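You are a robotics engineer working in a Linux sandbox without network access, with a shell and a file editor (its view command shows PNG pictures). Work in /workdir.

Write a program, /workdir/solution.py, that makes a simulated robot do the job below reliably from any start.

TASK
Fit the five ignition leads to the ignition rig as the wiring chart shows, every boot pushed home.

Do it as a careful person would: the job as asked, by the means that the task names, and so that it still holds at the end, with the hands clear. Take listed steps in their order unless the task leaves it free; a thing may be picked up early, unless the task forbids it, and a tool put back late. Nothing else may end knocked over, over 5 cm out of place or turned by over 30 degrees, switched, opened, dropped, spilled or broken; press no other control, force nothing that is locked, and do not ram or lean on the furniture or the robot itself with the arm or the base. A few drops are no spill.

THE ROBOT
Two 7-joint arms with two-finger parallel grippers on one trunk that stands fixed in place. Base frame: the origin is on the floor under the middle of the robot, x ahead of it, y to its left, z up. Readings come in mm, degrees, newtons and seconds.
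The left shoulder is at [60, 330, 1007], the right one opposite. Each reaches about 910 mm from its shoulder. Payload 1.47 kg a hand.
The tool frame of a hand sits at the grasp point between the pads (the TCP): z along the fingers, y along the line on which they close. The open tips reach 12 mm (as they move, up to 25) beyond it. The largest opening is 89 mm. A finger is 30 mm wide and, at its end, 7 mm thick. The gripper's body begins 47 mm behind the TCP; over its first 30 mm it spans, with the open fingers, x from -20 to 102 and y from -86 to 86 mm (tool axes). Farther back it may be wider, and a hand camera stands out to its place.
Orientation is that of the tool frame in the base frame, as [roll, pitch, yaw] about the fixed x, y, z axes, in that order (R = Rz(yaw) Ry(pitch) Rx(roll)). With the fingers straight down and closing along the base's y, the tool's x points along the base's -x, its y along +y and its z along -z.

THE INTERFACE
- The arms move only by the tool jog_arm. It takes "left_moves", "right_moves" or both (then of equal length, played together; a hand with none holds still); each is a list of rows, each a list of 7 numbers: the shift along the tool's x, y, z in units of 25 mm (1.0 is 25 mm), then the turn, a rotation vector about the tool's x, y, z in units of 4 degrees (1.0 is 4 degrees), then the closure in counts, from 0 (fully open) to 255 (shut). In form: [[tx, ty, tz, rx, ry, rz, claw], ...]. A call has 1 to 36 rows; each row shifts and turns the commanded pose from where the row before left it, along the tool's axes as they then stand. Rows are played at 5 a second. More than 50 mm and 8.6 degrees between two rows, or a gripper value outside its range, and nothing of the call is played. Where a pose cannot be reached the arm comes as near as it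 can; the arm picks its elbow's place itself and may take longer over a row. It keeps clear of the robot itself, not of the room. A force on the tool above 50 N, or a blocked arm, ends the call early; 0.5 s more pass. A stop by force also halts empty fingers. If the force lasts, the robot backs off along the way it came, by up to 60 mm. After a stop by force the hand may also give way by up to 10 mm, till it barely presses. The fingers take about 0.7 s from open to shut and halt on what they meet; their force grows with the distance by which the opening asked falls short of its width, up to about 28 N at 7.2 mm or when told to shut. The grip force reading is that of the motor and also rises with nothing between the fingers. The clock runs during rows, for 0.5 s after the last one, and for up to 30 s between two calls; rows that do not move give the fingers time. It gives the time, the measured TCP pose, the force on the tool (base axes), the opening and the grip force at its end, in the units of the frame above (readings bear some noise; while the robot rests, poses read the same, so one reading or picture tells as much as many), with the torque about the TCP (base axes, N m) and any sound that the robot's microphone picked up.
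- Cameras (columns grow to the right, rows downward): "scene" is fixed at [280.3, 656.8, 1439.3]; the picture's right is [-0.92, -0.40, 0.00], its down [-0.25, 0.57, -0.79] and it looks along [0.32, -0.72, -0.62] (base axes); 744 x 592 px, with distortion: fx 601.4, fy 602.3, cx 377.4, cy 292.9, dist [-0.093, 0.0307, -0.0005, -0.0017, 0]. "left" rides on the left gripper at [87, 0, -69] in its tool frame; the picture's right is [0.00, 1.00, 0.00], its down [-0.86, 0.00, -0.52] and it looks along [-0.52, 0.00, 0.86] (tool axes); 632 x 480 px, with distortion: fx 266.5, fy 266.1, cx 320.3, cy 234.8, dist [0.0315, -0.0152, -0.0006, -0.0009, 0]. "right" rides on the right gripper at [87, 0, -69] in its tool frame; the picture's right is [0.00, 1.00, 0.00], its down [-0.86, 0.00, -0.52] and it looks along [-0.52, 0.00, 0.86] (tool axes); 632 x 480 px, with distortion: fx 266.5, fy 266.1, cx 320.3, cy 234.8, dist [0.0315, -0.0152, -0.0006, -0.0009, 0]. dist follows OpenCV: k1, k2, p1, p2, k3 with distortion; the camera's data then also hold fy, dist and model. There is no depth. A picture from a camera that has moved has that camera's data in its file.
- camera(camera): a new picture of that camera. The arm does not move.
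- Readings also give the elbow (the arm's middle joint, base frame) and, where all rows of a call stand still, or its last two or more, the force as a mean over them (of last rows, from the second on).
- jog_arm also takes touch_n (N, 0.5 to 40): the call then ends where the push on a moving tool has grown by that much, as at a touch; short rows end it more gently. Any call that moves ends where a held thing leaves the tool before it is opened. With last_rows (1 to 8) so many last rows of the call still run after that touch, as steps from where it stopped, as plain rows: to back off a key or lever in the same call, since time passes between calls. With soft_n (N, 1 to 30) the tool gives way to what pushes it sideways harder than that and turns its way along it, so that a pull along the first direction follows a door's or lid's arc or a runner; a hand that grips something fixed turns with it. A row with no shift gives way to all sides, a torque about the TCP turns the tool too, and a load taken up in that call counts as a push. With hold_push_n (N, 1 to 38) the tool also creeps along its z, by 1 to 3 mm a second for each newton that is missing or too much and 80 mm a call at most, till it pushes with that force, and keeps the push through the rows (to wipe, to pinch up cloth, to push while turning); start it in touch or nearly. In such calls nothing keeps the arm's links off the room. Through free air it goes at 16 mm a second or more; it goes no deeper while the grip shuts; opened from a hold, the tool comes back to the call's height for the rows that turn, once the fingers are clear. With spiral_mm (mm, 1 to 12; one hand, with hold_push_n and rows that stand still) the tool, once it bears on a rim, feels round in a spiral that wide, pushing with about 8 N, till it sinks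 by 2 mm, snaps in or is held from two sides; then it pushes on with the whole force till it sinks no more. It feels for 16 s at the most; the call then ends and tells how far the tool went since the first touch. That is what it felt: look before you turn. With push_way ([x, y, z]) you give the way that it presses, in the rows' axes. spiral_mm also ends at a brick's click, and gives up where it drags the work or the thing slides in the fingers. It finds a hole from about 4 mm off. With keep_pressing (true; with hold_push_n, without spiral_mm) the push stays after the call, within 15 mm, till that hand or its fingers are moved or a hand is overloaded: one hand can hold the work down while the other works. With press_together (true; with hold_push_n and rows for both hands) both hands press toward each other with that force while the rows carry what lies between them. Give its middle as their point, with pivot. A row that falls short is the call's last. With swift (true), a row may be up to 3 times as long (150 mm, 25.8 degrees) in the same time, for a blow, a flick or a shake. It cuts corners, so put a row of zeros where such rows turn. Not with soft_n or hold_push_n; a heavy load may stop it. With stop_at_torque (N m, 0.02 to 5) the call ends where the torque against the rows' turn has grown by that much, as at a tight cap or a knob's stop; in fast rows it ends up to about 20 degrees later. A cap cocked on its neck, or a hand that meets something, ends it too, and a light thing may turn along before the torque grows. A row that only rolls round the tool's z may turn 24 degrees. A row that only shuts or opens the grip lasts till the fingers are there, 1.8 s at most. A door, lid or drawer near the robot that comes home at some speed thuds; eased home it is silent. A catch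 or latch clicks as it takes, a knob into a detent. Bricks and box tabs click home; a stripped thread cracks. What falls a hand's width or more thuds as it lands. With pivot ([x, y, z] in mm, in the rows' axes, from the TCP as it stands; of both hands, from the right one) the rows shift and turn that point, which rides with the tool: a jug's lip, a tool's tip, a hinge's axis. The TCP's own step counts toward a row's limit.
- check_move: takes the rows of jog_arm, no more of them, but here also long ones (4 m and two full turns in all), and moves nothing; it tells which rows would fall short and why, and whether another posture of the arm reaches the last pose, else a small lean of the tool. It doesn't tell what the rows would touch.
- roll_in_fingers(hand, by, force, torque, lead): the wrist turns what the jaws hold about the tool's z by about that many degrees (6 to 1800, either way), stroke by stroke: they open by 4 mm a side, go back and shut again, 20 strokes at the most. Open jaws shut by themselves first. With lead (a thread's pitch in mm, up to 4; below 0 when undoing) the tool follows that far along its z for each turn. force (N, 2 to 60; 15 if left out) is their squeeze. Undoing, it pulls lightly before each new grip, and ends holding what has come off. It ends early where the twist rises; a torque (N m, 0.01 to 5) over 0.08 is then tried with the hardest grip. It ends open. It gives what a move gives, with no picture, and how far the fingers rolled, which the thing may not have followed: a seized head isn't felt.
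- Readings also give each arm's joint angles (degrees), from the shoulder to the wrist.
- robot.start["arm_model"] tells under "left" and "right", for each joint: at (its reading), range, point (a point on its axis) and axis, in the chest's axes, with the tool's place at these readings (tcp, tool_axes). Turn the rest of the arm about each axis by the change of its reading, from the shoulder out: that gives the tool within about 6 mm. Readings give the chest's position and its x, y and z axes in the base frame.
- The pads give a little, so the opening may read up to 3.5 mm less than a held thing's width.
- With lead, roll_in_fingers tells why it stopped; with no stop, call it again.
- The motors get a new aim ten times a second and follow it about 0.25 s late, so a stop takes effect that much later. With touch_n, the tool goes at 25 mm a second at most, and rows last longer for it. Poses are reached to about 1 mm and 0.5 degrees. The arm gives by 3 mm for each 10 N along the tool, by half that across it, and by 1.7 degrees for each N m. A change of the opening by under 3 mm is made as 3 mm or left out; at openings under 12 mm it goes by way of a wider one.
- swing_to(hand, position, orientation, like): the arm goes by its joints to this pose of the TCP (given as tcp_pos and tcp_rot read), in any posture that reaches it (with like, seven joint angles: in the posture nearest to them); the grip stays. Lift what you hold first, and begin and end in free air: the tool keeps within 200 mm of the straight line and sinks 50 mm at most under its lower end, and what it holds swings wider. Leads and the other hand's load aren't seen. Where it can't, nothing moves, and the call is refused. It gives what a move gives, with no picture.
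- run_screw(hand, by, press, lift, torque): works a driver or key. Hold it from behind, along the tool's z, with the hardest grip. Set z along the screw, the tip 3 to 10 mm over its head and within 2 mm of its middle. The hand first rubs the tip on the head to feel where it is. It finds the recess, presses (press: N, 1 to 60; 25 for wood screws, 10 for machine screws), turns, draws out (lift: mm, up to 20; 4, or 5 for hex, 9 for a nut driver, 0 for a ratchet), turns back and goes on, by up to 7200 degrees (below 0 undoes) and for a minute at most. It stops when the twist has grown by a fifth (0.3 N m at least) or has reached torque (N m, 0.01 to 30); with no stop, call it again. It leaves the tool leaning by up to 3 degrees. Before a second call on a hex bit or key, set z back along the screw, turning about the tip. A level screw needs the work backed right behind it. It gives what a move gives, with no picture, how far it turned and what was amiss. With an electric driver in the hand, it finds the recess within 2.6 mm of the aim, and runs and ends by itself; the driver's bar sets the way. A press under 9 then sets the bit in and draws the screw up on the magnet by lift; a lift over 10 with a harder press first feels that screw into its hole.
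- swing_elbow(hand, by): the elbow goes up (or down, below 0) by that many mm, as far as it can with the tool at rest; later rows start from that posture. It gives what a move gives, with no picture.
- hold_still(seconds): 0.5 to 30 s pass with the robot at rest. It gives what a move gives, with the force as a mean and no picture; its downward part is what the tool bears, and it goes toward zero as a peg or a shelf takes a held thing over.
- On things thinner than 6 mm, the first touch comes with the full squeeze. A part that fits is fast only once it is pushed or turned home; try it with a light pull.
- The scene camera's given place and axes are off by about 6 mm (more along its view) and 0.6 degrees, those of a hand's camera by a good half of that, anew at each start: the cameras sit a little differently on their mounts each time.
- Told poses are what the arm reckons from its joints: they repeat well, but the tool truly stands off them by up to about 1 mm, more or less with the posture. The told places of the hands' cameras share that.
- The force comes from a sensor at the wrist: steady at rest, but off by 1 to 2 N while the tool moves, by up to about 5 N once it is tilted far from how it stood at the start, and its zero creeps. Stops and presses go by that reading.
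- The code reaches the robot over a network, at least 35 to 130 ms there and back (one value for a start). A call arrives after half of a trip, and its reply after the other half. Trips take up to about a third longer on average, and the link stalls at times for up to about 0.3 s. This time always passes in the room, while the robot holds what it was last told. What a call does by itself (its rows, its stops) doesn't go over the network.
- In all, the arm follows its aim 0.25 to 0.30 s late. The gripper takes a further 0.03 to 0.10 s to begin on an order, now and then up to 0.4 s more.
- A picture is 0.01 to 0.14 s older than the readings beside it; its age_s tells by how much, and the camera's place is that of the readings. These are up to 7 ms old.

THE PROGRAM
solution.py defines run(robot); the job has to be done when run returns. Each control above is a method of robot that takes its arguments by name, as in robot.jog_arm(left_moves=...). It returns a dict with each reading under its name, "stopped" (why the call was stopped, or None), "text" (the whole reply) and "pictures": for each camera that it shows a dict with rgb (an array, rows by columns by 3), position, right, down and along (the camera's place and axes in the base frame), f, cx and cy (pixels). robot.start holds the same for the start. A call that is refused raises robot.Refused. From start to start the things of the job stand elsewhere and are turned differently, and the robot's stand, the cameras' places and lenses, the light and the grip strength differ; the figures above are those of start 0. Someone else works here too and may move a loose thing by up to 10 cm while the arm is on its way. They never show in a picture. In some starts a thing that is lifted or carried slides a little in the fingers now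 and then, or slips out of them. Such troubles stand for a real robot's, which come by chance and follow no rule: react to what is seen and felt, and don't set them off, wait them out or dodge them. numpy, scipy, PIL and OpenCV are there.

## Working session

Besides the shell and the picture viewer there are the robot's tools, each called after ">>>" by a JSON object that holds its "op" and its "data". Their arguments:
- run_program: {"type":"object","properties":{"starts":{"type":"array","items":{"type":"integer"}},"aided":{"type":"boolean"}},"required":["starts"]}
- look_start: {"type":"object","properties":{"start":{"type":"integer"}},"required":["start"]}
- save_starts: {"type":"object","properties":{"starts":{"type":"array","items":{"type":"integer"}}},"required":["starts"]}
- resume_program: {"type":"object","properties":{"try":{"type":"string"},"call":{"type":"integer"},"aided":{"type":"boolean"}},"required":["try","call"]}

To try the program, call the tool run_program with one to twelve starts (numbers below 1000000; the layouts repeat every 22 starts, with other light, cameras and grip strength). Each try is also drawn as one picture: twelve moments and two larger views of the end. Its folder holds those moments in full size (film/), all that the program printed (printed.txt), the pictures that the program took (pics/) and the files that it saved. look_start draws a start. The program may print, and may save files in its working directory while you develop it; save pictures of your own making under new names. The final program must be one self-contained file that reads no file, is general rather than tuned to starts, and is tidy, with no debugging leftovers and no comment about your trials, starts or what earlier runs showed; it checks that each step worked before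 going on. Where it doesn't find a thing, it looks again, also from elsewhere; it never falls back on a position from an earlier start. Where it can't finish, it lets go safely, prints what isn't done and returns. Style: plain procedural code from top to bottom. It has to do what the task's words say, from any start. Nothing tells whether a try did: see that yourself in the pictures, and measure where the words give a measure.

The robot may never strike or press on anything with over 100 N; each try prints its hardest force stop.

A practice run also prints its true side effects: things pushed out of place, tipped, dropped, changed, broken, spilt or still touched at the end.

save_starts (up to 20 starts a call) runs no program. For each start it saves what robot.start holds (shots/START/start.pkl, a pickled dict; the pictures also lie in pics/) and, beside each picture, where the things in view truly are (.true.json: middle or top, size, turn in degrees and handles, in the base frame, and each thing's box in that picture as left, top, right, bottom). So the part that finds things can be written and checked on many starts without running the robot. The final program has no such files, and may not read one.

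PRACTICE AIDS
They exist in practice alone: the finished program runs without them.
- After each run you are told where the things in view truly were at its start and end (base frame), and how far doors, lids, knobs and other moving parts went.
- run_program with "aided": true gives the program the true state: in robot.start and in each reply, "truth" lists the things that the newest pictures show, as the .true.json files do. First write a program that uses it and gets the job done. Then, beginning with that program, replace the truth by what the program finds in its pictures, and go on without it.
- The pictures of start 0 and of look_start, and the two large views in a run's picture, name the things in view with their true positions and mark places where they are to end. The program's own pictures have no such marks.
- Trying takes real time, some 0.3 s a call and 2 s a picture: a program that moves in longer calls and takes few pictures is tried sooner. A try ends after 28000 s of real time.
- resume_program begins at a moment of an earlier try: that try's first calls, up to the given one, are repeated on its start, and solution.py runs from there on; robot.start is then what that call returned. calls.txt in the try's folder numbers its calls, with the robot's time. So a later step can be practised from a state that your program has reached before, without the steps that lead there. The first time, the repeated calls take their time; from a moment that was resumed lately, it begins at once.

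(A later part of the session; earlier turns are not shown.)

```bash
cd /workdir && cat src/f_move.py src/g_setup.py src/h_plan.py
```

```text
# ---------------------------------------------------------------- moving the arms

def pose_of(job, hand):
    rotation = Rotation.from_euler("xyz", job.reading[hand + "_tcp_rot"], degrees=True)
    return relative(job.rig, (np.array(job.reading[hand + "_tcp_pos"], float), rotation.as_matrix()))


def force_on(job, hand):
    return job.rig[1].T @ np.array(job.reading[hand + "_contact_force"], float)


def rows_along(track, opening):
    """Rows that lead along a track, each point of which is a place followed by heading, lean and roll."""
    poses = [(point[:3], tool_axes(*point[3:])) for point in track]
    steps = [relative(pose, following) for pose, following in zip(poses, poses[1:])]
    return [[*(shift / 25.0).tolist(), *(Rotation.from_matrix(turn).as_rotvec(degrees=True) / 4.0).tolist(),
             255.0 * (1.0 - opening / FULL_OPENING)] for shift, turn in steps]


def play(job, rows, **options):
    """Play rows for one hand or both. True if nothing stopped them; a Setback if a hand lost what it held."""
    for first in range(0, max(map(len, rows.values())), 36):
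        job.reading = job.robot.jog_arm(**{hand + "_moves": rows[hand][first:first + 36] for hand in rows}, **options)
        trace(job, rows, options)  #DEV
        job.snaps += "snap" in job.reading["text"]
        lost = [hand for hand, grasp in job.held.items() if job.reading[hand + "_width"] < 0.8 * grasp.part.kind.radius]
        for hand in lost:
            del job.held[hand]
        if lost:
            raise Setback(f"the lead slipped out of the {lost[0]} hand")
        if job.reading["stopped"]:
            return False
    return True


def try_move(job, goals, step=45.0, rest=0, **options):
    """Move hands together, each straight to its goal. True if they got there."""
    ways = {hand: np.array([np.r_[place, tool_angles(hand, axes)] for place, axes in (pose_of(job, hand), goal)])
            for hand, goal in goals.items()}
    count = max(max(length((end - start)[:3]) / step, length((end - start)[3:]) / 7.0) for start, end in ways.values())
    weights = np.r_[0.4, np.ones(int(np.ceil(count))), 0.4] if count > 1 else np.ones(1)
    shares = np.r_[0.0, np.cumsum(weights) / weights.sum(), np.ones(rest)]
    rows = {hand: rows_along(start + np.outer(shares, end - start), job.opening[hand]) for hand, (start, end) in ways.items()}
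    return play(job, rows, **options) and all(
        length(pose_of(job, hand)[0] - place) < 8.0 and angle_between(pose_of(job, hand)[1], axes) < 4.0
        for hand, (place, axes) in goals.items())


def move(job, goals, **options):
    if not try_move(job, goals, **options):
        raise Setback(job.reading["stopped"] or "an arm fell short of its goal")


def nudge(job, hand, shift, **options):
    return try_move(job, {hand: shifted(pose_of(job, hand), shift)}, **options)


def set_opening(job, hand, opening):
    job.opening[hand] = opening
    nudge(job, hand, np.zeros(3), rest=1)


def swing(job, hand, pose):
    """Bring an empty hand that is in free air to a pose, with its arm's joints far from their ends."""
    place, axes = compose(job.rig, pose)
    try:
        job.reading = job.robot.swing_to(hand=hand, position=place.tolist(), like=EASY_JOINTS,
                                         orientation=Rotation.from_matrix(axes).as_euler("xyz", degrees=True).tolist())
        trace(job, [hand], {})  #DEV
    except job.robot.Refused as refusal:  #DEV
        log('REFUSED', refusal); try_move(job, {hand: pose})  #DEV
    except job.robot.Refused:
        try_move(job, {hand: pose})


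def withdraw(job, hand):
    """Draw an empty hand back along its fingers, lift it over the rig and take it to its resting pose."""
    if pose_of(job, hand)[0][2] < 50.0:
        nudge(job, hand, -28.0 * pose_of(job, hand)[1][:, 2], step=15.0)
    if pose_of(job, hand)[0][2] < 45.0:
        nudge(job, hand, (60.0 - pose_of(job, hand)[0][2]) * UP, step=25.0)
    job.opening[hand] = FULL_OPENING
    arrived = try_move(job, {hand: resting_pose(hand)})
    joints = job.reading[hand + "_joint angles"]
    if not arrived or abs(joints[2]) > 45.0 or joints[6] > 0.0:
        swing(job, hand, resting_pose(hand))


def look(job, hand):
    view = view_of(take_picture(job, hand), job.camera_error[hand], job.rig)
    view.shares = colour_shares(view.rgb, bench_colour(view))
    return view


def take_picture(job, hand):
    return keep(job, hand, job.robot.camera(camera=hand))  #DEV
    return job.robot.camera(camera=hand)["pictures"][hand]


def pose_looking_at(target, axes, distance):
    """The tool pose whose camera has the target in the middle of its picture."""
    return target - axes @ (CAMERA_MOUNT + distance * CAMERA_AXIS), axes


def pose_over(hand, x, y):
    """The tool pose whose camera looks down on the bench from high over this spot."""
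    axes = tool_axes(8.0 * SIDE[hand], -8.0)
    return np.array([x, y, 271.0]) - axes @ CAMERA_MOUNT, axes


def resting_pose(hand):
    return pose_over(hand, -200.0, 100.0 + 330.0 * SIDE[hand])


# ---------------------------------------------------------------- getting to know the place

def find_rig(job):
    """Find the distributor from above and make sure of it by the rings of its towers."""
    for hand in HANDS:
        swing(job, hand, shifted(resting_pose(hand), 40.0 * UP))
    for x, y in ((-120.0, -5.0), (-80.0, -185.0), (-80.0, 145.0), (0.0, -35.0), (-200.0, -35.0)):
        try_move(job, {"right": (np.array([x, y, 232.0]), tool_axes(0.0, 20.0))}, rest=1)
        origin = find_cap(look(job, "right"))
        if origin is None:
            continue
        try_move(job, {"right": pose_looking_at(origin + mouth("C"), tool_axes(0.0, 22.0), 205.0)}, rest=2)
        picture = take_picture(job, "right")
        rings, rig = find_rings(picture, job.camera_error["right"], compose(job.rig, (origin, np.eye(3))),
                                np.arange(-20.0, 21.0, 2.5), np.arange(-9.0, 10.0, 3.0))
        log('guess', origin, rig[0], list(rings))  #DEV
        if len(rings) >= 4:
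            job.rig = rig
            return [("right", picture, rings)]
    raise Stuck("the ignition rig was not found")


def calibrate(job, sightings):
    """Look at the sockets from several sides with each hand; this places the rig and the cameras exactly."""
    for hand, along in (("right", -30.0), ("left", 235.0)):
        side, good = SIDE[hand], 0
        for heading, lean, roll, distance in ((0, 12, 25, 195), (0, 38, 0, 150), (25, 25, 0, 165), (0, 12, -22, 200),
                                              (0, 8, 0, 185), (12, 30, 15, 180), (0, 25, -12, 180), (0, 20, 0, 175)):
            axes = tool_axes(side * heading, lean, side * roll)
            try_move(job, {hand: pose_looking_at(along * LEFT, axes, distance)}, rest=2)
            picture = take_picture(job, hand)
            rings, _ = find_rings(picture, job.camera_error[hand], job.rig, np.arange(-12.0, 13.0, 2.0))
            if len(rings) >= 3:
                sightings.append((hand, picture, rings))
                good += 1
                miss = adjust(job, sightings)
                log(hand, list(rings), round(miss, 2), job.rig[0].round(1), job.camera_error[hand].round(2))  #DEV
                if good >= 5 and miss < 0.6:
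                    break
        withdraw(job, hand)
        if good < 3:
            raise Stuck(f"the {hand} hand's camera does not see the rig's sockets")


def read_chart(job):
    """The pairs (tower, cylinder) that the red leads are to join."""
    for x, y, z, lean in ((40, 110, 200, 45), (10, 20, 200, 50), (10, 160, 220, 45), (-40, 80, 180, 55), (60, 60, 230, 35)):
        try_move(job, {"right": (np.array([x, y, z], float), tool_axes(0.0, lean))}, rest=1)
        wiring = wiring_in(look(job, "right"))
        if wiring:
            return wiring
    raise Stuck("the wiring chart could not be read")


def survey(job):
    """Pictures of the whole bench, taken with both hands."""
    views = []
    for hand in HANDS:
        withdraw(job, hand)
    for hand in HANDS:
        for y in (110.0, 330.0):
            try_move(job, {hand: pose_over(hand, -200.0, 100.0 + y * SIDE[hand])}, rest=1)
            views.append(look(job, hand))
    return views


# ---------------------------------------------------------------- choosing how to hold

def hand_for(colour, side):
    """The left hand serves the cylinder head; the right one the distributor and the coil."""
    return side if colour == "red" else "right"


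def reach_to_spare(job, hand, pose):
    """How much farther the arm could go at this pose, without stretching too far or crossing to the other arm's side."""
    place, axes = pose
    wrist = job.rig[0] + (place - WRIST_BEHIND * axes[:, 2]) @ job.rig[1].T - SHOULDER * [1.0, SIDE[hand], 1.0]
    along = wrist @ job.rig[1] @ axes[:, 2]
    return np.minimum(WRIST_REACH - np.hypot(along, np.sqrt(length(wrist) ** 2 - along ** 2) - WRIST_OFFSET),
                      100.0 + SIDE[hand] * (place[..., 1] - 110.0))


def gripper_points(opening):
    """Points on the gripper's outline in the tool's frame: fingers and their links, camera and motor."""
    levels = np.arange(-60.0, 26.0, 5.0)
    widths = opening / 2 + np.interp(levels, [-53, -43, -35, -25, -10, 5, 25], [53, 49, 35, 28, 15, 8, 7])
    parts = [grid(np.linspace(-1, 1, 5) * (15.0 if z > -15 else 20.0), [-width, width], [z]) for z, width in zip(levels, widths)]
    parts += [grid(np.linspace(20, 102, 7), np.linspace(-30, 30, 5), [-47.0]), grid([-50.0], np.linspace(-35, 35, 6), [-70.0, -110.0])]
    return np.vstack([part.reshape(-1, 3) for part in parts])


def clearance(pose, opening, sockets):
    """How far the gripper stays from the rig and from boots that sit in these sockets."""
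    boxes = RIG_BOXES + [(mouth(socket) + [-45, -8, -60], mouth(socket) + [0, 8, 7]) for socket in sockets]
    points = pose[0] + gripper_points(opening) @ pose[1].T
    return min(length(np.maximum(np.maximum(low - points, points - high), 0.0)).min() for low, high in boxes)


def under_loops(points, sockets):
    """How deep points lie under the loops of cable that hang from these sockets; below 0 a hand can work there freely."""
    ys, (x, y, _) = [SOCKETS[socket] for socket in sockets], np.moveaxis(points, -1, 0)
    return np.minimum(y - min(ys, default=np.inf) + 45.0, max(ys, default=0.0) + 55.0 - y) - 0.8 * np.maximum(-120.0 - x, 0.0)


def draw_path(image, points, value, thickness):
    cv2.polylines(image, [np.stack(cells_of(points)[::-1], -1).astype(np.int32)], False, value, thickness)


def height_map(job, shares, boots):
    """How high things stand above the bench in each cell of its map. Cable among the loops may hang high up."""
    cable = np.where(under_loops(grid(MAP_X, MAP_Y, [BENCH]), job.seated) > 20.0, 30.0, 2.0 * CABLE.radius)
    heights = np.maximum(cable * (shares[..., RED] + shares[..., BLUE] > 0.5), 16.0 * (cv2.blur(shares[..., BROWN], (3, 3)) > 0.6))
    for boot in boots:
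        draw_path(heights, point_on(boot, np.array([[boot.kind.front], [boot.kind.tip - 5.0]])), 13.0, 9)
    return heights


def grasp_on(hand, part, along, lean, roll, heights):
    """A grasp on a boot or a piece of cable, as deep as the bench and the things beside the part allow.

    Its depth is how far the fingertips pass the part's axis; its offset is the part's centre in the tool's frame.
    The hand is turned half round if its wrist cannot point the way that the part does.
    """
    turn = 180.0 * (abs(wrap(part.heading - 78.0 * SIDE[hand])) > 90.0)
    axes = tool_axes(part.heading + turn, lean + (-part.pitch if turn else part.pitch), roll)
    point, opening = point_on(part, along), 2 * part.kind.radius + 7.0
    depth = 6.5
    for sign, (spread, widths, rise) in itertools.product((-1.0, 1.0), ((15.0, [1.5, 4.0, 6.5], 0.0), (10.0, [10.0, 14.0, 18.0], RIB_START))):
        corners = grid(np.linspace(-spread, spread, 16), sign * (opening / 2 + np.array(widths)), [-rise]).reshape(-1, 3) @ axes.T + point
        room = np.sort(corners[:, 2] - BENCH - heights[cells_of(corners)])
        depth = min(depth, (room[2] - 1.2) / -axes[2, 2])
    place = point - axes[:, 2] * (FINGER_LENGTH - depth)
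    return SimpleNamespace(hand=hand, part=part, along=along, turn=turn, lean=lean, roll=roll, opening=opening, depth=depth,
                           pose=(place, axes), offset=(part.centre - place) @ axes)


def pose_holding(grasp, centre, heading, roll=0.0):
    """The tool pose that puts the held part level at this place."""
    axes = tool_axes(heading + grasp.turn, grasp.lean, roll)
    return centre - axes @ grasp.offset, axes


def home_pose(job, grasp, socket):
    """The most upright tool pose with the held boot home in this socket; None if the arm cannot get there."""
    for roll in np.arange(0.0, 25.0, 4.0):
        pose = pose_holding(grasp, mouth(socket) - grasp.part.kind.front * AHEAD, 0.0, -SIDE[grasp.hand] * roll)
        if reach_to_spare(job, grasp.hand, pose) > 20.0 and clearance(pose, grasp.opening - 4.0, job.seated - {socket}) > 0.5:
            return pose
    return None


def best_grasp(job, hand, part, heights, socket=None):
    """The best way for a hand to take a part, or None. Given a socket, it has to serve for pushing the boot in there."""
    if socket:
        options, least = itertools.product([0.0, -4.0], [0.0, 5.0, 10.0, -15.0], [0.0, -7.0, 7.0, -14.0, 14.0]), 2.0
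    elif part.kind == CABLE:
        options, least = [(0.0, 0.0, 0.0)], 2.0
    else:
        options, least = itertools.product([0.0, -8.0, 9.0, 18.0], [0.0, 10.0, -15.0], [0.0, -7.0, 7.0, -14.0, 14.0, -21.0, 21.0, -28.0, 28.0]), -1.5
    grasps = []
    for shift, lean, roll in options:
        grasps.append(grasp_on(hand, part, part.kind.grip + shift, lean, roll, heights))
        grasps[-1].cost = (abs(shift) + 1.5 * abs(lean) + 0.5 * abs(roll)) / 20.0 + max(5.5 - grasps[-1].depth, 0.0) / 4.0
    for grasp in sorted(grasps, key=lambda grasp: grasp.cost):
        if (grasp.depth > least and reach_to_spare(job, hand, grasp.pose) > 15.0
                and clearance(grasp.pose, grasp.opening, job.seated) > 3.0 and (not socket or home_pose(job, grasp, socket))):
            return grasp
    return None


def failures_at(job, part):
    return sum(length(part.centre[:2] - place[:2]) < 12.0 for place in job.failures)


def fitting_grasps(job, lead, sockets):
    """Grasps, by side, on those of a lead's boots that can go straight from where they lie into their sockets."""
    grasps = {side: best_grasp(job, hand_for(lead.colour, side), boot, job.heights, sockets[side])
              for side, boot in lead.ends.items() if not failures_at(job, boot)}
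    return {side: grasp for side, grasp in grasps.items() if grasp}


# ---------------------------------------------------------------- choosing where to move a lead that lies badly

def awkwardness(job, hand, centres, headings, heights, loops):
    """How badly a boot would lie for this hand at each of these places, with loops hanging from these sockets; 0 is best."""
    x, y, _ = np.moveaxis(centres, -1, 0)
    bounds = (ramp(x, -95.0, -45.0) * ramp(y, -260.0, -215.0) * ramp(-y, -450.0, -410.0) + ramp(x, -50.0, 20.0)
              + ramp(-x, 240.0, 275.0) + ramp(y, 465.0, 505.0) + ramp(-y, 455.0, 495.0)
              + 1.5 * ramp(under_loops(centres, loops), -20.0, 20.0) + 0.25 * ramp(under_loops(centres, "D2"), -20.0, 40.0)
              + ramp(-reach_to_spare(job, hand, (centres + 18.0 * UP, tool_axes(0.0))), -40.0, 40.0))
    alongs, crowded = np.arange(-35.0, 26.0, 5.0), np.minimum(heights, 16.0)
    return (4.0 * bounds + 1.5 * patch_mean(crowded, centres, headings, alongs, np.arange(-21.0, 22.0, 3.0))
            + patch_mean(crowded, centres, headings, alongs, np.arange(-36.0, 37.0, 3.0))
            + 0.4 * patch_mean(crowded, centres, headings, np.arange(-140.0, -35.0, 5.0), np.arange(-9.0, 10.0, 3.0)))


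def hold_near(job, lead, side):
    """The best grasp at or near one end of a lead, and how far it lies behind that end's boot; None if there is none."""
    hand, boot, path = hand_for(lead.colour, side), lead.ends.get(side), lead.path[::int(SIDE[side])]
    parts = [(boot, 0.0)] if boot else []
    parts += [(SimpleNamespace(kind=CABLE, colour=lead.colour, centre=path[index] * [1.0, 1.0, 0.0] + (BENCH + CABLE.radius) * UP,
                               heading=heading_of(path[index - 3] - path[index + 3]), pitch=0.0), 36.0 + index * PATH_STEP)
              for index in range(5, int(0.6 * len(path)), 2)]
    holds = []
    for part, behind in parts:
        grasp = best_grasp(job, hand, part, job.heights)
        if grasp:
            grasp.cost += behind / 70.0 + 2.0 * failures_at(job, part)
            holds.append((grasp, behind))
    return min(holds, key=lambda hold: hold[0].cost, default=None)


def best_shift_of(job, lead, bad_sides, loops, anchor=None):
    """The best way to drag a lead so that the boots on its bad sides come to lie well, and the others still do.

    One end is carried to a new place; the other follows if the cable is too short, unless it sits in the anchor socket.
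    """
    others = job.heights.copy()
    draw_path(others, lead.path, 0.0, 13)
    for boot in lead.ends.values():
        draw_path(others, point_on(boot, np.array([[boot.kind.tail], [boot.kind.tip]])), 0.0, 25)
    spots = grid(np.arange(-260.0, 1.0, 10.0), np.arange(-480.0, 491.0, 10.0), [BENCH]).reshape(-1, 3)
    best = SimpleNamespace(cost=np.inf)
    for side, far_side in (HANDS, HANDS[::-1]):
        hold = hold_near(job, lead, side) if side in lead.ends or not anchor else None
        if hold is None:
            continue
        (grasp, behind), path = hold, lead.path[::-int(SIDE[side])] * [1.0, 1.0, 0.0] + BENCH * UP
        far, near = (path[end] + 36.0 * unit(path[end] - path[inner]) for end, inner in ((0, 3), (-1, -4)))
        headings = heading_of(spots - path[len(path) // 3])
        places = spots - behind * direction(headings)
        costs = (grasp.cost + length(spots - near) / 250.0 + awkwardness(job, grasp.hand, spots, headings, others, loops)
                 + 100.0 * (reach_to_spare(job, grasp.hand, (places + 120.0 * UP, tool_axes(0.0))) < 15.0)
                 + 6.0 * (side in bad_sides) * (length(spots - near) < 25.0))
        if anchor:
            costs += 10.0 * ramp(length(spots - mouth(anchor)), SPAN[lead.colour] - 70.0, SPAN[lead.colour] - 20.0)
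        else:
            pull = length(spots - far) - SPAN[lead.colour]
            passed = path[np.clip(pull / 2 / PATH_STEP, 0, len(path) - 1).astype(int)]
            followed = spots + SPAN[lead.colour] * unit(passed - spots)
            after = awkwardness(job, hand_for(lead.colour, far_side), followed, heading_of(passed - spots), others, loops)
            stays = pull < (30.0 if far_side in bad_sides else 10.0)
            costs += np.where(stays, 12.0 * (far_side in bad_sides), 0.7 + np.minimum(after, 10.0))
            costs += 6.0 * ramp(length(near - far) - length(spots - far), 10.0, 160.0)
        index = costs.argmin()
        if costs[index] < best.cost:
            sideways = abs((places[index] - grasp.part.centre) @ direction(grasp.part.heading + 90.0))
            best = SimpleNamespace(cost=costs[index], grasp=grasp, place=places[index], heading=headings[index],
                                   height=BENCH + min(38.0 + 0.4 * sideways + 0.5 * behind, 130.0))
    return best


def spot_aside(job, grasp):
    """A free place for the held end of a lead, within its cable's length of the sockets that its other end may sit in."""
    middle = {"left": 345.0, "right": -135.0}[grasp.hand] if grasp.part.colour == "red" else -215.0
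    spots = grid(np.arange(-230.0, -89.0, 10.0), middle + np.array([-20.0, 0.0, 20.0]), [BENCH]).reshape(-1, 3)
    return spots[awkwardness(job, grasp.hand, spots, np.full(len(spots), 90.0 * SIDE[grasp.hand]), job.heights, job.seated).argmin()]
```

```bash
cd /workdir && cat src/i_hands.py src/j_run.py src/z_dev.py
```

```text
# ---------------------------------------------------------------- taking and laying down

def sight_boot(job, view, expected):
    """The expected boot as this view shows it, and the heights of things round it."""
    shares = bench_map([view])
    boots = find_boots(shares)
    for boot in boots:
        if (boot.kind == expected.kind and length(boot.centre - expected.centre) < 16.0
                and abs(wrap(boot.heading - expected.heading)) < 30.0):
            return boot, height_map(job, shares, boots)
    raise Setback("a boot is no longer where it was seen")


def hover(job, grasp):
    place, axes = grasp.pose
    move(job, {grasp.hand: (place - 60.0 * axes[:, 2], axes)}, rest=1)
    return look(job, grasp.hand)


def aim_at_boot(job, grasp, socket):
    """Look closely at a boot from two sides and choose the grasp anew."""
    hand, boot, heading = grasp.hand, grasp.part, grasp.part.heading + grasp.turn
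    roll = 26.0 * np.copysign(1.0, (boot.centre[0] + 190.0) * direction(heading + 90.0)[0])
    try_move(job, {hand: pose_looking_at(boot.centre, tool_axes(heading, -8.0, roll), 250.0)}, rest=1)
    side_view = look(job, hand)
    boot, _ = sight_boot(job, side_view, boot)
    near_view = hover(job, grasp)
    boot, heights = sight_boot(job, near_view, boot)
    boot, quality = refine_boot([side_view, near_view], boot)
    log_truth(job, 'quality %.2f' % quality, boot)  #DEV
    if boot.centre[2] < BENCH + boot.kind.radius + 2.0:
        boot.centre[2], boot.pitch = BENCH + boot.kind.radius, 0.0
    return best_grasp(job, hand, boot, heights, socket) if quality > 0.45 else None


def aim_at_cable(job, grasp):
    """Look closely at a piece of cable and choose the grasp anew."""
    piece, shares = grasp.part, bench_map([hover(job, grasp)])
    places = piece.centre + np.arange(-6.0, 7.0)[:, None] * direction(piece.heading + 90.0)
    seen = patch_mean(shares[..., CHANNEL[piece.colour]], places, piece.heading, np.arange(-10.0, 11.0, 2.0), np.arange(-4.0, 5.0))
    piece.centre = places[seen.argmax()]
    return best_grasp(job, grasp.hand, piece, height_map(job, shares, [])) if seen.max() > 0.5 else None


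def close_on(job, grasp):
    """Come down on a part along the fingers and grip it."""
    hand, (place, axes), radius = grasp.hand, grasp.pose, grasp.part.kind.radius
    log('   GRASP', hand, radius, 'along', grasp.along, 'turn', grasp.turn, 'lean', grasp.lean, 'roll', grasp.roll, 'depth', round(grasp.depth, 1))  #DEV
    job.opening[hand] = grasp.opening
    move(job, {hand: (place - 28.0 * axes[:, 2], axes)}, step=20.0, rest=1)
    if not try_move(job, {hand: grasp.pose}, step=3.0, touch_n=3.0):
        if (place - pose_of(job, hand)[0]) @ axes[:, 2] > max(2.5, grasp.depth - 2.0):
            raise Setback("a finger came down on something")
        nudge(job, hand, -0.8 * axes[:, 2])
    set_opening(job, hand, 0.0)
    if not radius < job.reading[hand + "_width"] < 2 * radius + 1.5:
        set_opening(job, hand, grasp.opening)
        raise Setback("the fingers missed the lead")
    place, axes = pose_of(job, hand)
    grasp.offset = (grasp.part.centre - place) @ axes * [1.0, 0.0, 1.0] - [0.0, 0.0, 1.0]
    job.held[hand] = grasp


def pick(job, grasp, socket=None):
    """Take a loose boot or a piece of cable off the bench. The place counts as a failure until that has worked."""
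    job.failures.append(grasp.part.centre)
    grasp = aim_at_cable(job, grasp) if grasp.part.kind == CABLE else aim_at_boot(job, grasp, socket)
    if grasp is None:
        raise Setback("the lead does not lie free")
    close_on(job, grasp)
    job.failures.pop()


def held_point(job, hand, along=0.0):
    """Where the point lies that is so far ahead of the held part's centre."""
    (place, axes), grasp = pose_of(job, hand), job.held[hand]
    return place + axes @ (grasp.offset + (-along if grasp.turn else along) * direction(180.0, grasp.lean))


def lifted(job, hand, height=CARRY_HEIGHT):
    return shifted(pose_of(job, hand), (height - held_point(job, hand)[2]) * UP)


def release(job, hand):
    """Let go, opening no wider than the neighbouring sockets allow."""
    set_opening(job, hand, 2 * job.held.pop(hand).part.kind.radius + 3.5)


def lay_down(job, hand):
    """Lower the held part until it or the fingers touch, and let go."""
    try_move(job, {hand: lifted(job, hand, BENCH + job.held[hand].part.kind.radius + 1.0)}, step=5.0, touch_n=3.0)
    release(job, hand)


def carry_to(job, hand, place, heading, height):
    """Drag the held part at this height to a place on the bench, and lay it down there."""
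    try_move(job, {hand: lifted(job, hand, height)}, step=5.0, touch_n=8.0)
    low = pose_holding(job.held[hand], place * [1.0, 1.0, 0.0] + (BENCH + 28.0) * UP, heading)
    if try_move(job, {hand: shifted(low, (height - BENCH - 28.0) * (UP - 0.35 * direction(heading)))}, step=5.0, touch_n=8.0):
        try_move(job, {hand: low}, step=5.0, touch_n=5.0)
    lay_down(job, hand)


def shift_lead(job, shift):
    log('   SHIFT', round(shift.cost, 1), shift.grasp.hand, shift.grasp.part.colour, shift.grasp.part.kind.radius, shift.grasp.part.centre, '->', shift.place, round(shift.heading), round(shift.height))  #DEV
    job.shifts += 1
    pick(job, shift.grasp)
    carry_to(job, shift.grasp.hand, shift.place, shift.heading, shift.height)


def put_away(job, hand):
    """Let go of the lead safely: where it is, if that is just over the bench, or else out in the open."""
    grasp = job.held[hand]
    if held_point(job, hand)[2] < BENCH + 35.0:
        return lay_down(job, hand)
    if grasp.part.kind != CABLE:
        nudge(job, hand, -np.clip(held_point(job, hand, grasp.part.kind.tip)[0] + 15.0, 0.0, 40.0) * AHEAD, step=1.5)
    carry_to(job, hand, spot_aside(job, grasp), 90.0 * SIDE[hand] + grasp.turn, CARRY_HEIGHT)


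# ---------------------------------------------------------------- plugging in

def push_home(job, hand, socket):
    """Push the held boot on, giving way sideways, until it snaps in or is stuck on the rim. True if it snapped in."""
    tip, unloaded, snaps, depths = job.held[hand].part.kind.tip, force_on(job, hand), job.snaps, []
    nudge(job, hand, (5.0 - min(held_point(job, hand, tip)[0], 5.0)) * AHEAD, step=1.5, touch_n=5.0)
    for _ in range(26):
        force = force_on(job, hand) - unloaded
        depths.append(held_point(job, hand, tip)[0])
        log('      push', round(depths[-1], 1), force)  #DEV
        on_rim = depths[-1] < 5.0 and depths[-1] - depths[-3:][0] < 0.6
        if job.snaps > snaps or -force[0] > (12.0 if on_rim else 41.0):
            break
        nudge(job, hand, np.array([2.0, 0.1 * force[1], 0.2 * force[2]]))
    for _ in range(4):
        if (force_on(job, hand) - unloaded)[0] < -3.0:
            nudge(job, hand, (force_on(job, hand) - unloaded) / 5.0)
    if job.snaps > snaps:
        job.snapped.add(socket)
    return job.snaps > snaps


def insert(job, hand, socket):
    """Bring the held boot before its socket and push it home. If it meets the rim, try higher and lower."""
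    grasp = job.held[hand]
    home = home_pose(job, grasp, socket)
    if home is None:
        raise Setback(f"socket {socket} is out of reach with this grip")
    before = shifted(home, (grasp.part.kind.front - grasp.part.kind.tip - 5.0) * AHEAD)
    move(job, {hand: shifted(before, CARRY_HEIGHT * UP - 6.0 * AHEAD)}, step=25.0)
    move(job, {hand: shifted(before, -6.0 * AHEAD)}, step=5.0, rest=1, touch_n=6.0)
    log_held(job, hand, 'before')  #DEV
    job.seated.add(socket)
    for rise in (0.0, -3.0, 3.0, -6.0, 6.0):
        move(job, {hand: shifted(before, rise * UP)}, step=3.0, rest=1, touch_n=15.0)
        if push_home(job, hand, socket):
            log('   INSERT', socket, rise, pose_of(job, hand)[0] - home[0], force_on(job, hand))  #DEV
            release(job, hand)
            withdraw(job, hand)
            job.shifts = 0
            return
        log('   MISSED', socket, rise); log_held(job, hand, 'missed')  #DEV
        move(job, {hand: shifted(before, rise * UP)}, step=1.5)
    job.seated.remove(socket)
    raise Setback(f"the boot did not go into socket {socket}")


def take_seated(job, hand, socket, colour, out=0.0):
    """Grip the boot that sits in a socket, standing out by so much."""
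    kind = kind_for(socket)
    boot = SimpleNamespace(kind=kind, colour=colour, centre=mouth(socket) - (kind.front + out) * AHEAD, heading=0.0, pitch=0.0)
    for lean in (0.0, 10.0, 20.0):
        grasp = grasp_on(hand, boot, kind.grip - 1.0, lean, 0.0, job.heights * 0.0)
        home = home_pose(job, grasp, socket)
        if home:
            grasp.pose, grasp.opening = shifted(home, UP - out * AHEAD), grasp.opening - 3.0
            job.opening[hand] = grasp.opening
            move(job, {hand: shifted(grasp.pose, -70.0 * home[1][:, 2])})
            close_on(job, grasp)
            return
    raise Setback(f"the boot in socket {socket} is out of reach")


def goes_taut(job, sockets):
    """Draw the two ends of a red lead apart, held or seated: only the ends of one and the same lead stop that."""
    def tail(hand):
        kind = kind_for(sockets[hand])
        return held_point(job, hand, kind.tail) if hand in job.held else mouth(sockets[hand]) + (kind.tail - kind.front) * AHEAD

    hand, other = HANDS if "left" in job.held else HANDS[::-1]
    if other not in job.held:
        move(job, {hand: lifted(job, hand)}, step=5.0, touch_n=8.0)
        heading = 102.0 * SIDE[hand]
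        spot = tail(other) + (CABLE_LENGTH["red"] - 25.0) * direction(heading) + CARRY_HEIGHT * UP
        try_move(job, {hand: pose_holding(job.held[hand], spot, heading)}, step=5.0, touch_n=5.0)
    apart = tail(hand) - tail(other)
    nudge(job, hand, (CABLE_LENGTH["red"] + 12.0 - length(apart)) * unit(apart), step=1.5 if length(apart) > 440.0 else 4.0, touch_n=4.0)
    log('   TAUT', round(length(apart), 1), round(length(tail(hand) - tail(other)), 1), bool(job.reading["stopped"]))  #DEV
    return bool(job.reading["stopped"])


def fit_red(job, sockets, grasps):
    """Take the loose ends of a red lead, make sure that they belong together, and plug them in."""
    for hand, grasp in grasps.items():
        pick(job, grasp, sockets[hand])
    move(job, {hand: shifted(pose_of(job, hand), 20.0 * UP - 2.0 * SIDE[hand] * LEFT) for hand in grasps}, step=10.0)
    if not goes_taut(job, sockets):
        job.failures += [held_point(job, hand) for hand in grasps]
        raise Setback("two boots turned out not to belong to one lead")
    move(job, {hand: shifted(lifted(job, hand), -30.0 * SIDE[hand] * LEFT) for hand in grasps}, step=20.0)
    if len(grasps) == 2:
        near = mouth(sockets["right"]) + CARRY_HEIGHT * UP
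        move(job, {"right": pose_holding(job.held["right"], near - 70.0 * AHEAD, 0.0),
                   "left": pose_holding(job.held["left"], near + [-125.0, 340.0, 0.0], 45.0)}, step=25.0)
    for hand in sorted(grasps, reverse=True):
        insert(job, hand, sockets[hand])


def fit_blue(job, socket, grasp):
    """Take one end of the blue lead and plug it in."""
    pick(job, grasp, socket)
    move(job, {grasp.hand: lifted(job, grasp.hand)}, step=5.0, touch_n=8.0)
    move(job, {grasp.hand: pose_holding(job.held[grasp.hand], mouth(socket) + [-75.0, -25.0, CARRY_HEIGHT], 0.0)}, step=5.0, touch_n=8.0)
    insert(job, grasp.hand, socket)


# ---------------------------------------------------------------- the job

def loose_leads(job, views):
    """The leads that have a boot lying on the bench."""
    shares = bench_map(views)
    boots = [boot for boot in find_boots(shares)
             if not (boot.centre[0] > -50.0 and abs(direction(boot.heading)[0]) > 0.85
                     and any(abs(boot.centre[1] - SOCKETS[socket]) < 35.0 for socket in job.seated))]
    job.heights = height_map(job, shares, boots)
    leads = pair_up(shares, boots)
    for lead in leads:
        lead.buried = buried_length(shares, lead, leads)
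    return leads


def covered_sides(lead, loops):
    """The sides on which a lead's boot lies under these loops. The blue lead's left end may, as it can be drawn out."""
    return {side for side, boot in lead.ends.items()
            if under_loops(boot.centre, loops) > 0.0 and (lead.colour, side) != ("blue", "left")}


def clearing_shift(job, lead, bad_sides, loops):
    if lead.colour == "blue":
        return best_shift_of(job, lead, {"left"}, RED_SOCKETS)
    return best_shift_of(job, lead, bad_sides, loops)


def red_choices(job, sockets, leads):
    """Things (cost, shift, grasps) that could be done next toward fitting a red lead, the topmost first.

    A lead is fitted once both its boots can be taken and its loop will cover no other boot; until then leads are shifted.
    """
    loops = job.seated | set(sockets.values())
    covered = [(lead, clearing_shift(job, lead, covered_sides(lead, loops), loops)) for lead in leads if covered_sides(lead, loops)]
    reds = [lead for lead in leads if lead.colour == "red"]
    for lead in leads:
        burden = min(lead.buried / 3.0, 4.0) - lead.path[:, 0].mean() / 100.0
        if lead.colour == "blue":
            if lead.path[-1, 1] > -350.0 and any(distances(points_of(lead), points_of(red)).min() < 14.0 for red in reds):
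                shift = clearing_shift(job, lead, {"left"}, loops)
                yield burden - 0.7 + 0.15 * shift.cost + 0.5 * job.shifts, shift, None
            continue
        grasps = fitting_grasps(job, lead, sockets)
        shifts = [shift for other, shift in covered if other is not lead]
        burden += len(shifts)
        if len(grasps) == 2:
            yield burden + 4.0 * len(shifts), None, grasps
        else:
            shifts = [best_shift_of(job, lead, set(HANDS) - set(grasps), loops)]
        for shift in shifts:
            yield burden + 0.15 * shift.cost + 0.5 * job.shifts, shift, None


def start_red(job, sockets, leads):
    choices = list(red_choices(job, sockets, leads))  #DEV
    for c in choices: log('   CHOICE', round(c[0], 1), *(['fit', c[2]['left'].part.centre[:2]] if c[2] else ['shift', round(c[1].cost, 1)] + ([c[1].grasp.part.centre[:2], c[1].place[:2]] if c[1].cost < np.inf else [])))  #DEV
    cost, shift, grasps = min(choices, key=lambda choice: choice[0], default=(np.inf, None, None))  #DEV
    cost, shift, grasps = min(red_choices(job, sockets, leads), key=lambda choice: choice[0], default=(np.inf, None, None))  #FINAL
    if cost == np.inf:
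        raise Setback("no red lead can be taken")
    if grasps:
        fit_red(job, sockets, grasps)
    else:
        shift_lead(job, shift)


def start_blue(job, sockets, leads):
    """Draw the blue lead out to the right of the red loops, and from there plug its left end into the distributor."""
    for lead in leads:
        grasp = fitting_grasps(job, lead, sockets).get("left")
        if grasp and under_loops(grasp.part.centre, job.seated) < (10.0 if job.shifts < 3 else np.inf):
            return fit_blue(job, sockets["left"], grasp)
        shift = clearing_shift(job, lead, {"left"}, job.seated)
        if shift.cost < np.inf:
            return shift_lead(job, shift)
    raise Setback("the blue lead cannot be taken")


def finish_lead(job, colour, sockets, leads):
    """Fit the loose end of a lead whose other end is in. If that keeps failing, unplug the lead and lay it out afresh."""
    fixed, side = HANDS if sockets["left"] in job.seated else HANDS[::-1]
    job.tries[sockets[side]] += 1
    for lead in leads:
        boot = next(iter(lead.ends.values()))
        if len(lead.ends) == 1 and boot.kind == kind_for(sockets[side]) and job.tries[sockets[side]] <= 5:
            grasps = fitting_grasps(job, lead, dict.fromkeys(HANDS, sockets[side]))
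            if grasps:
                return fit_red(job, sockets, grasps) if colour == "red" else fit_blue(job, sockets[side], *grasps.values())
            shift = best_shift_of(job, lead, set(lead.ends), job.seated, anchor=sockets[fixed])
            if shift.cost < np.inf:
                return shift_lead(job, shift)
    log('   UNPLUG', sockets[fixed])  #DEV
    take_seated(job, hand_for(colour, fixed), sockets[fixed], colour)
    job.snapped.discard(sockets[fixed])
    job.tries[sockets[side]] = 0
    put_away(job, hand_for(colour, fixed))


def next_step(job, plan):
    """Look at everything and do the next thing that is needed. False if nothing is left to do."""
    views = survey(job)
    for colour, sockets in plan:
        for side, socket in sockets.items():
            out = standing_out(views, socket) if socket in job.seated else None
            if socket in job.seated: log('   OUT', socket, out)  #DEV
            if out is None:
                job.seated.discard(socket)
                job.snapped.discard(socket)
            elif (out > 2.0 or socket not in job.snapped) and job.pushes[socket] < 2:
                log('   REPUSH', socket, out)  #DEV
                job.pushes[socket] += 1
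                take_seated(job, hand_for(colour, side), socket, colour, max(out, 0.0))
                push_home(job, hand_for(colour, side), socket)
                release(job, hand_for(colour, side))
                return True
    for colour, sockets in plan:
        fitted = len(job.seated & set(sockets.values()))
        if fitted < 2:
            leads = loose_leads(job, views)
            log('STEP', colour, *sockets.values(), fitted, 't', job.reading['t']); log_leads(job, leads)  #DEV
            if fitted:
                finish_lead(job, colour, sockets, [lead for lead in leads if lead.colour == colour])
            elif colour == "red":
                start_red(job, sockets, leads)
            else:
                start_blue(job, sockets, [lead for lead in leads if lead.colour == colour])
            return True
    return False


def let_go(job):
    while job.held:
        try:
            put_away(job, min(job.held))
        except Setback:
            continue


def run(robot):
    job = SimpleNamespace(robot=robot, reading=robot.start, rig=(FIRST_GUESS, np.eye(3)), held={}, seated=set(), snapped=set(),
                          opening={hand: FULL_OPENING for hand in HANDS}, camera_error={hand: np.zeros(6) for hand in HANDS},
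                          heights=None, failures=[], snaps=0, shifts=0, tries=Counter(), pushes=Counter())
    calibrate(job, find_rig(job))
    wiring = sorted(read_chart(job), key=lambda pair: SOCKETS[pair[1]])
    plan = [("red", {"left": cylinder, "right": tower}) for tower, cylinder in wiring] + [("blue", {"left": "middle", "right": "coil"})]
    for step in range(18):
        try:
            if not next_step(job, plan):
                break
        except Setback as setback:
            log('SETBACK', setback); job.notes = getattr(job, 'notes', []) + [str(setback)[:40]]  #DEV
            let_go(job)
    print(step, 'steps; missing', sorted(set(SOCKETS) - job.snapped), getattr(job, 'notes', ''))  #DEV


def log(*a):
    with open('log.txt', 'a') as f:
        with np.printoptions(precision=1, suppress=True, linewidth=200):
            print(*a, file=f)


def callers(depth, count=4):
    import sys
    f = sys._getframe(depth); names = []
    while f is not None and len(names) < count:
        if f.f_code.co_name not in ('play', 'try_move', 'move', 'nudge', '<module>', '<listcomp>', 'take_picture', 'look'):
            names.append(f.f_code.co_name)
        f = f.f_back
    return names


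def trace(job, rows, options):
    r = job.reading
    job.calls = getattr(job, 'calls', 0) + 1
    extra = [l[:200] for l in r['text'].split('\n') if not l.startswith(('t:', 'left_', 'right_', 'chest', 'stopped')) and 'joints allow' not in l]
    parts = []
    for hand in rows:
        p, a = pose_of(job, hand)
        e = Rotation.from_matrix(a @ np.diag([-1., 1, -1])).as_euler('ZXY', degrees=True)
        parts += [hand[0].upper(), p, np.array([e[0], -e[2], e[1]]), 'F', force_on(job, hand), 'w', r[hand + '_width'], 'J', np.rint(r[hand + '_joint angles']).astype(int)]
    log('  #%d' % job.calls, r['t'], callers(2, 1)[0], *parts, (r['stopped'] or '')[11:90], extra or '')


def keep(job, hand, reply):
    import pickle
    job.count = getattr(job, 'count', 0) + 1
    job.calls = getattr(job, 'calls', 0) + 1
    names = callers(2)
    p = dict(reply['pictures'][hand]); p['rgb'] = cv2.imencode('.png', p['rgb'])[1]
    pickle.dump(dict(cam=hand, picture=p, truth=reply.get('truth'), reading={k: v for k, v in job.reading.items() if k not in ('pictures', 'truth')},
                     error=job.camera_error[hand], rig=job.rig, held=dict(job.held), seated=sorted(job.seated),
                     tag=' '.join(names)), open('snap%03d.pkl' % job.count, 'wb'))
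    log('  #%d pic' % job.calls, job.count, hand, names[:2])
    job.truth = reply.get('truth')
    return reply['pictures'][hand]


def true_boot(job, near):
    t = job.truth
    if not t:
        return None
    t = t['things'] if isinstance(t, dict) else t
    boots = [dict(b, c=relative(job.rig, (np.array(b['centre'], float), np.eye(3)))[0]) for b in t if 'boot' in b['name']]
    return min(boots, key=lambda b: length(b['c'] - near)) if boots else None


def log_truth(job, tag, boot):
    b = true_boot(job, boot.centre)
    if b:
        log('   TRUTH', tag, boot.kind.radius, 'est', boot.centre, round(boot.heading, 1), round(boot.pitch, 1), 'err(along,across,z)',
            (boot.centre - b['c']) @ turn_about_z(boot.heading), 'yaw', b['yaw'], 'tilt', b['tilt'])


def log_held(job, hand, tag):
    take_picture(job, hand)
    place, axes = pose_of(job, hand)
    g = job.held[hand]
    b = true_boot(job, place + axes @ g.offset)
    if b:
        log('   HELD', tag, hand, 'assumed', g.offset, g.lean, 'true-assumed', (b['c'] - place) @ axes - g.offset, 'yaw', b['yaw'], 'tilt', b['tilt'])


def log_leads(job, leads):
    for lead in leads:
        log('   LEAD', lead.colour, 'bur', round(lead.buried), *[(h[0], b.centre[:2].round().tolist(), int(b.heading)) for h, b in lead.ends.items()])
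```

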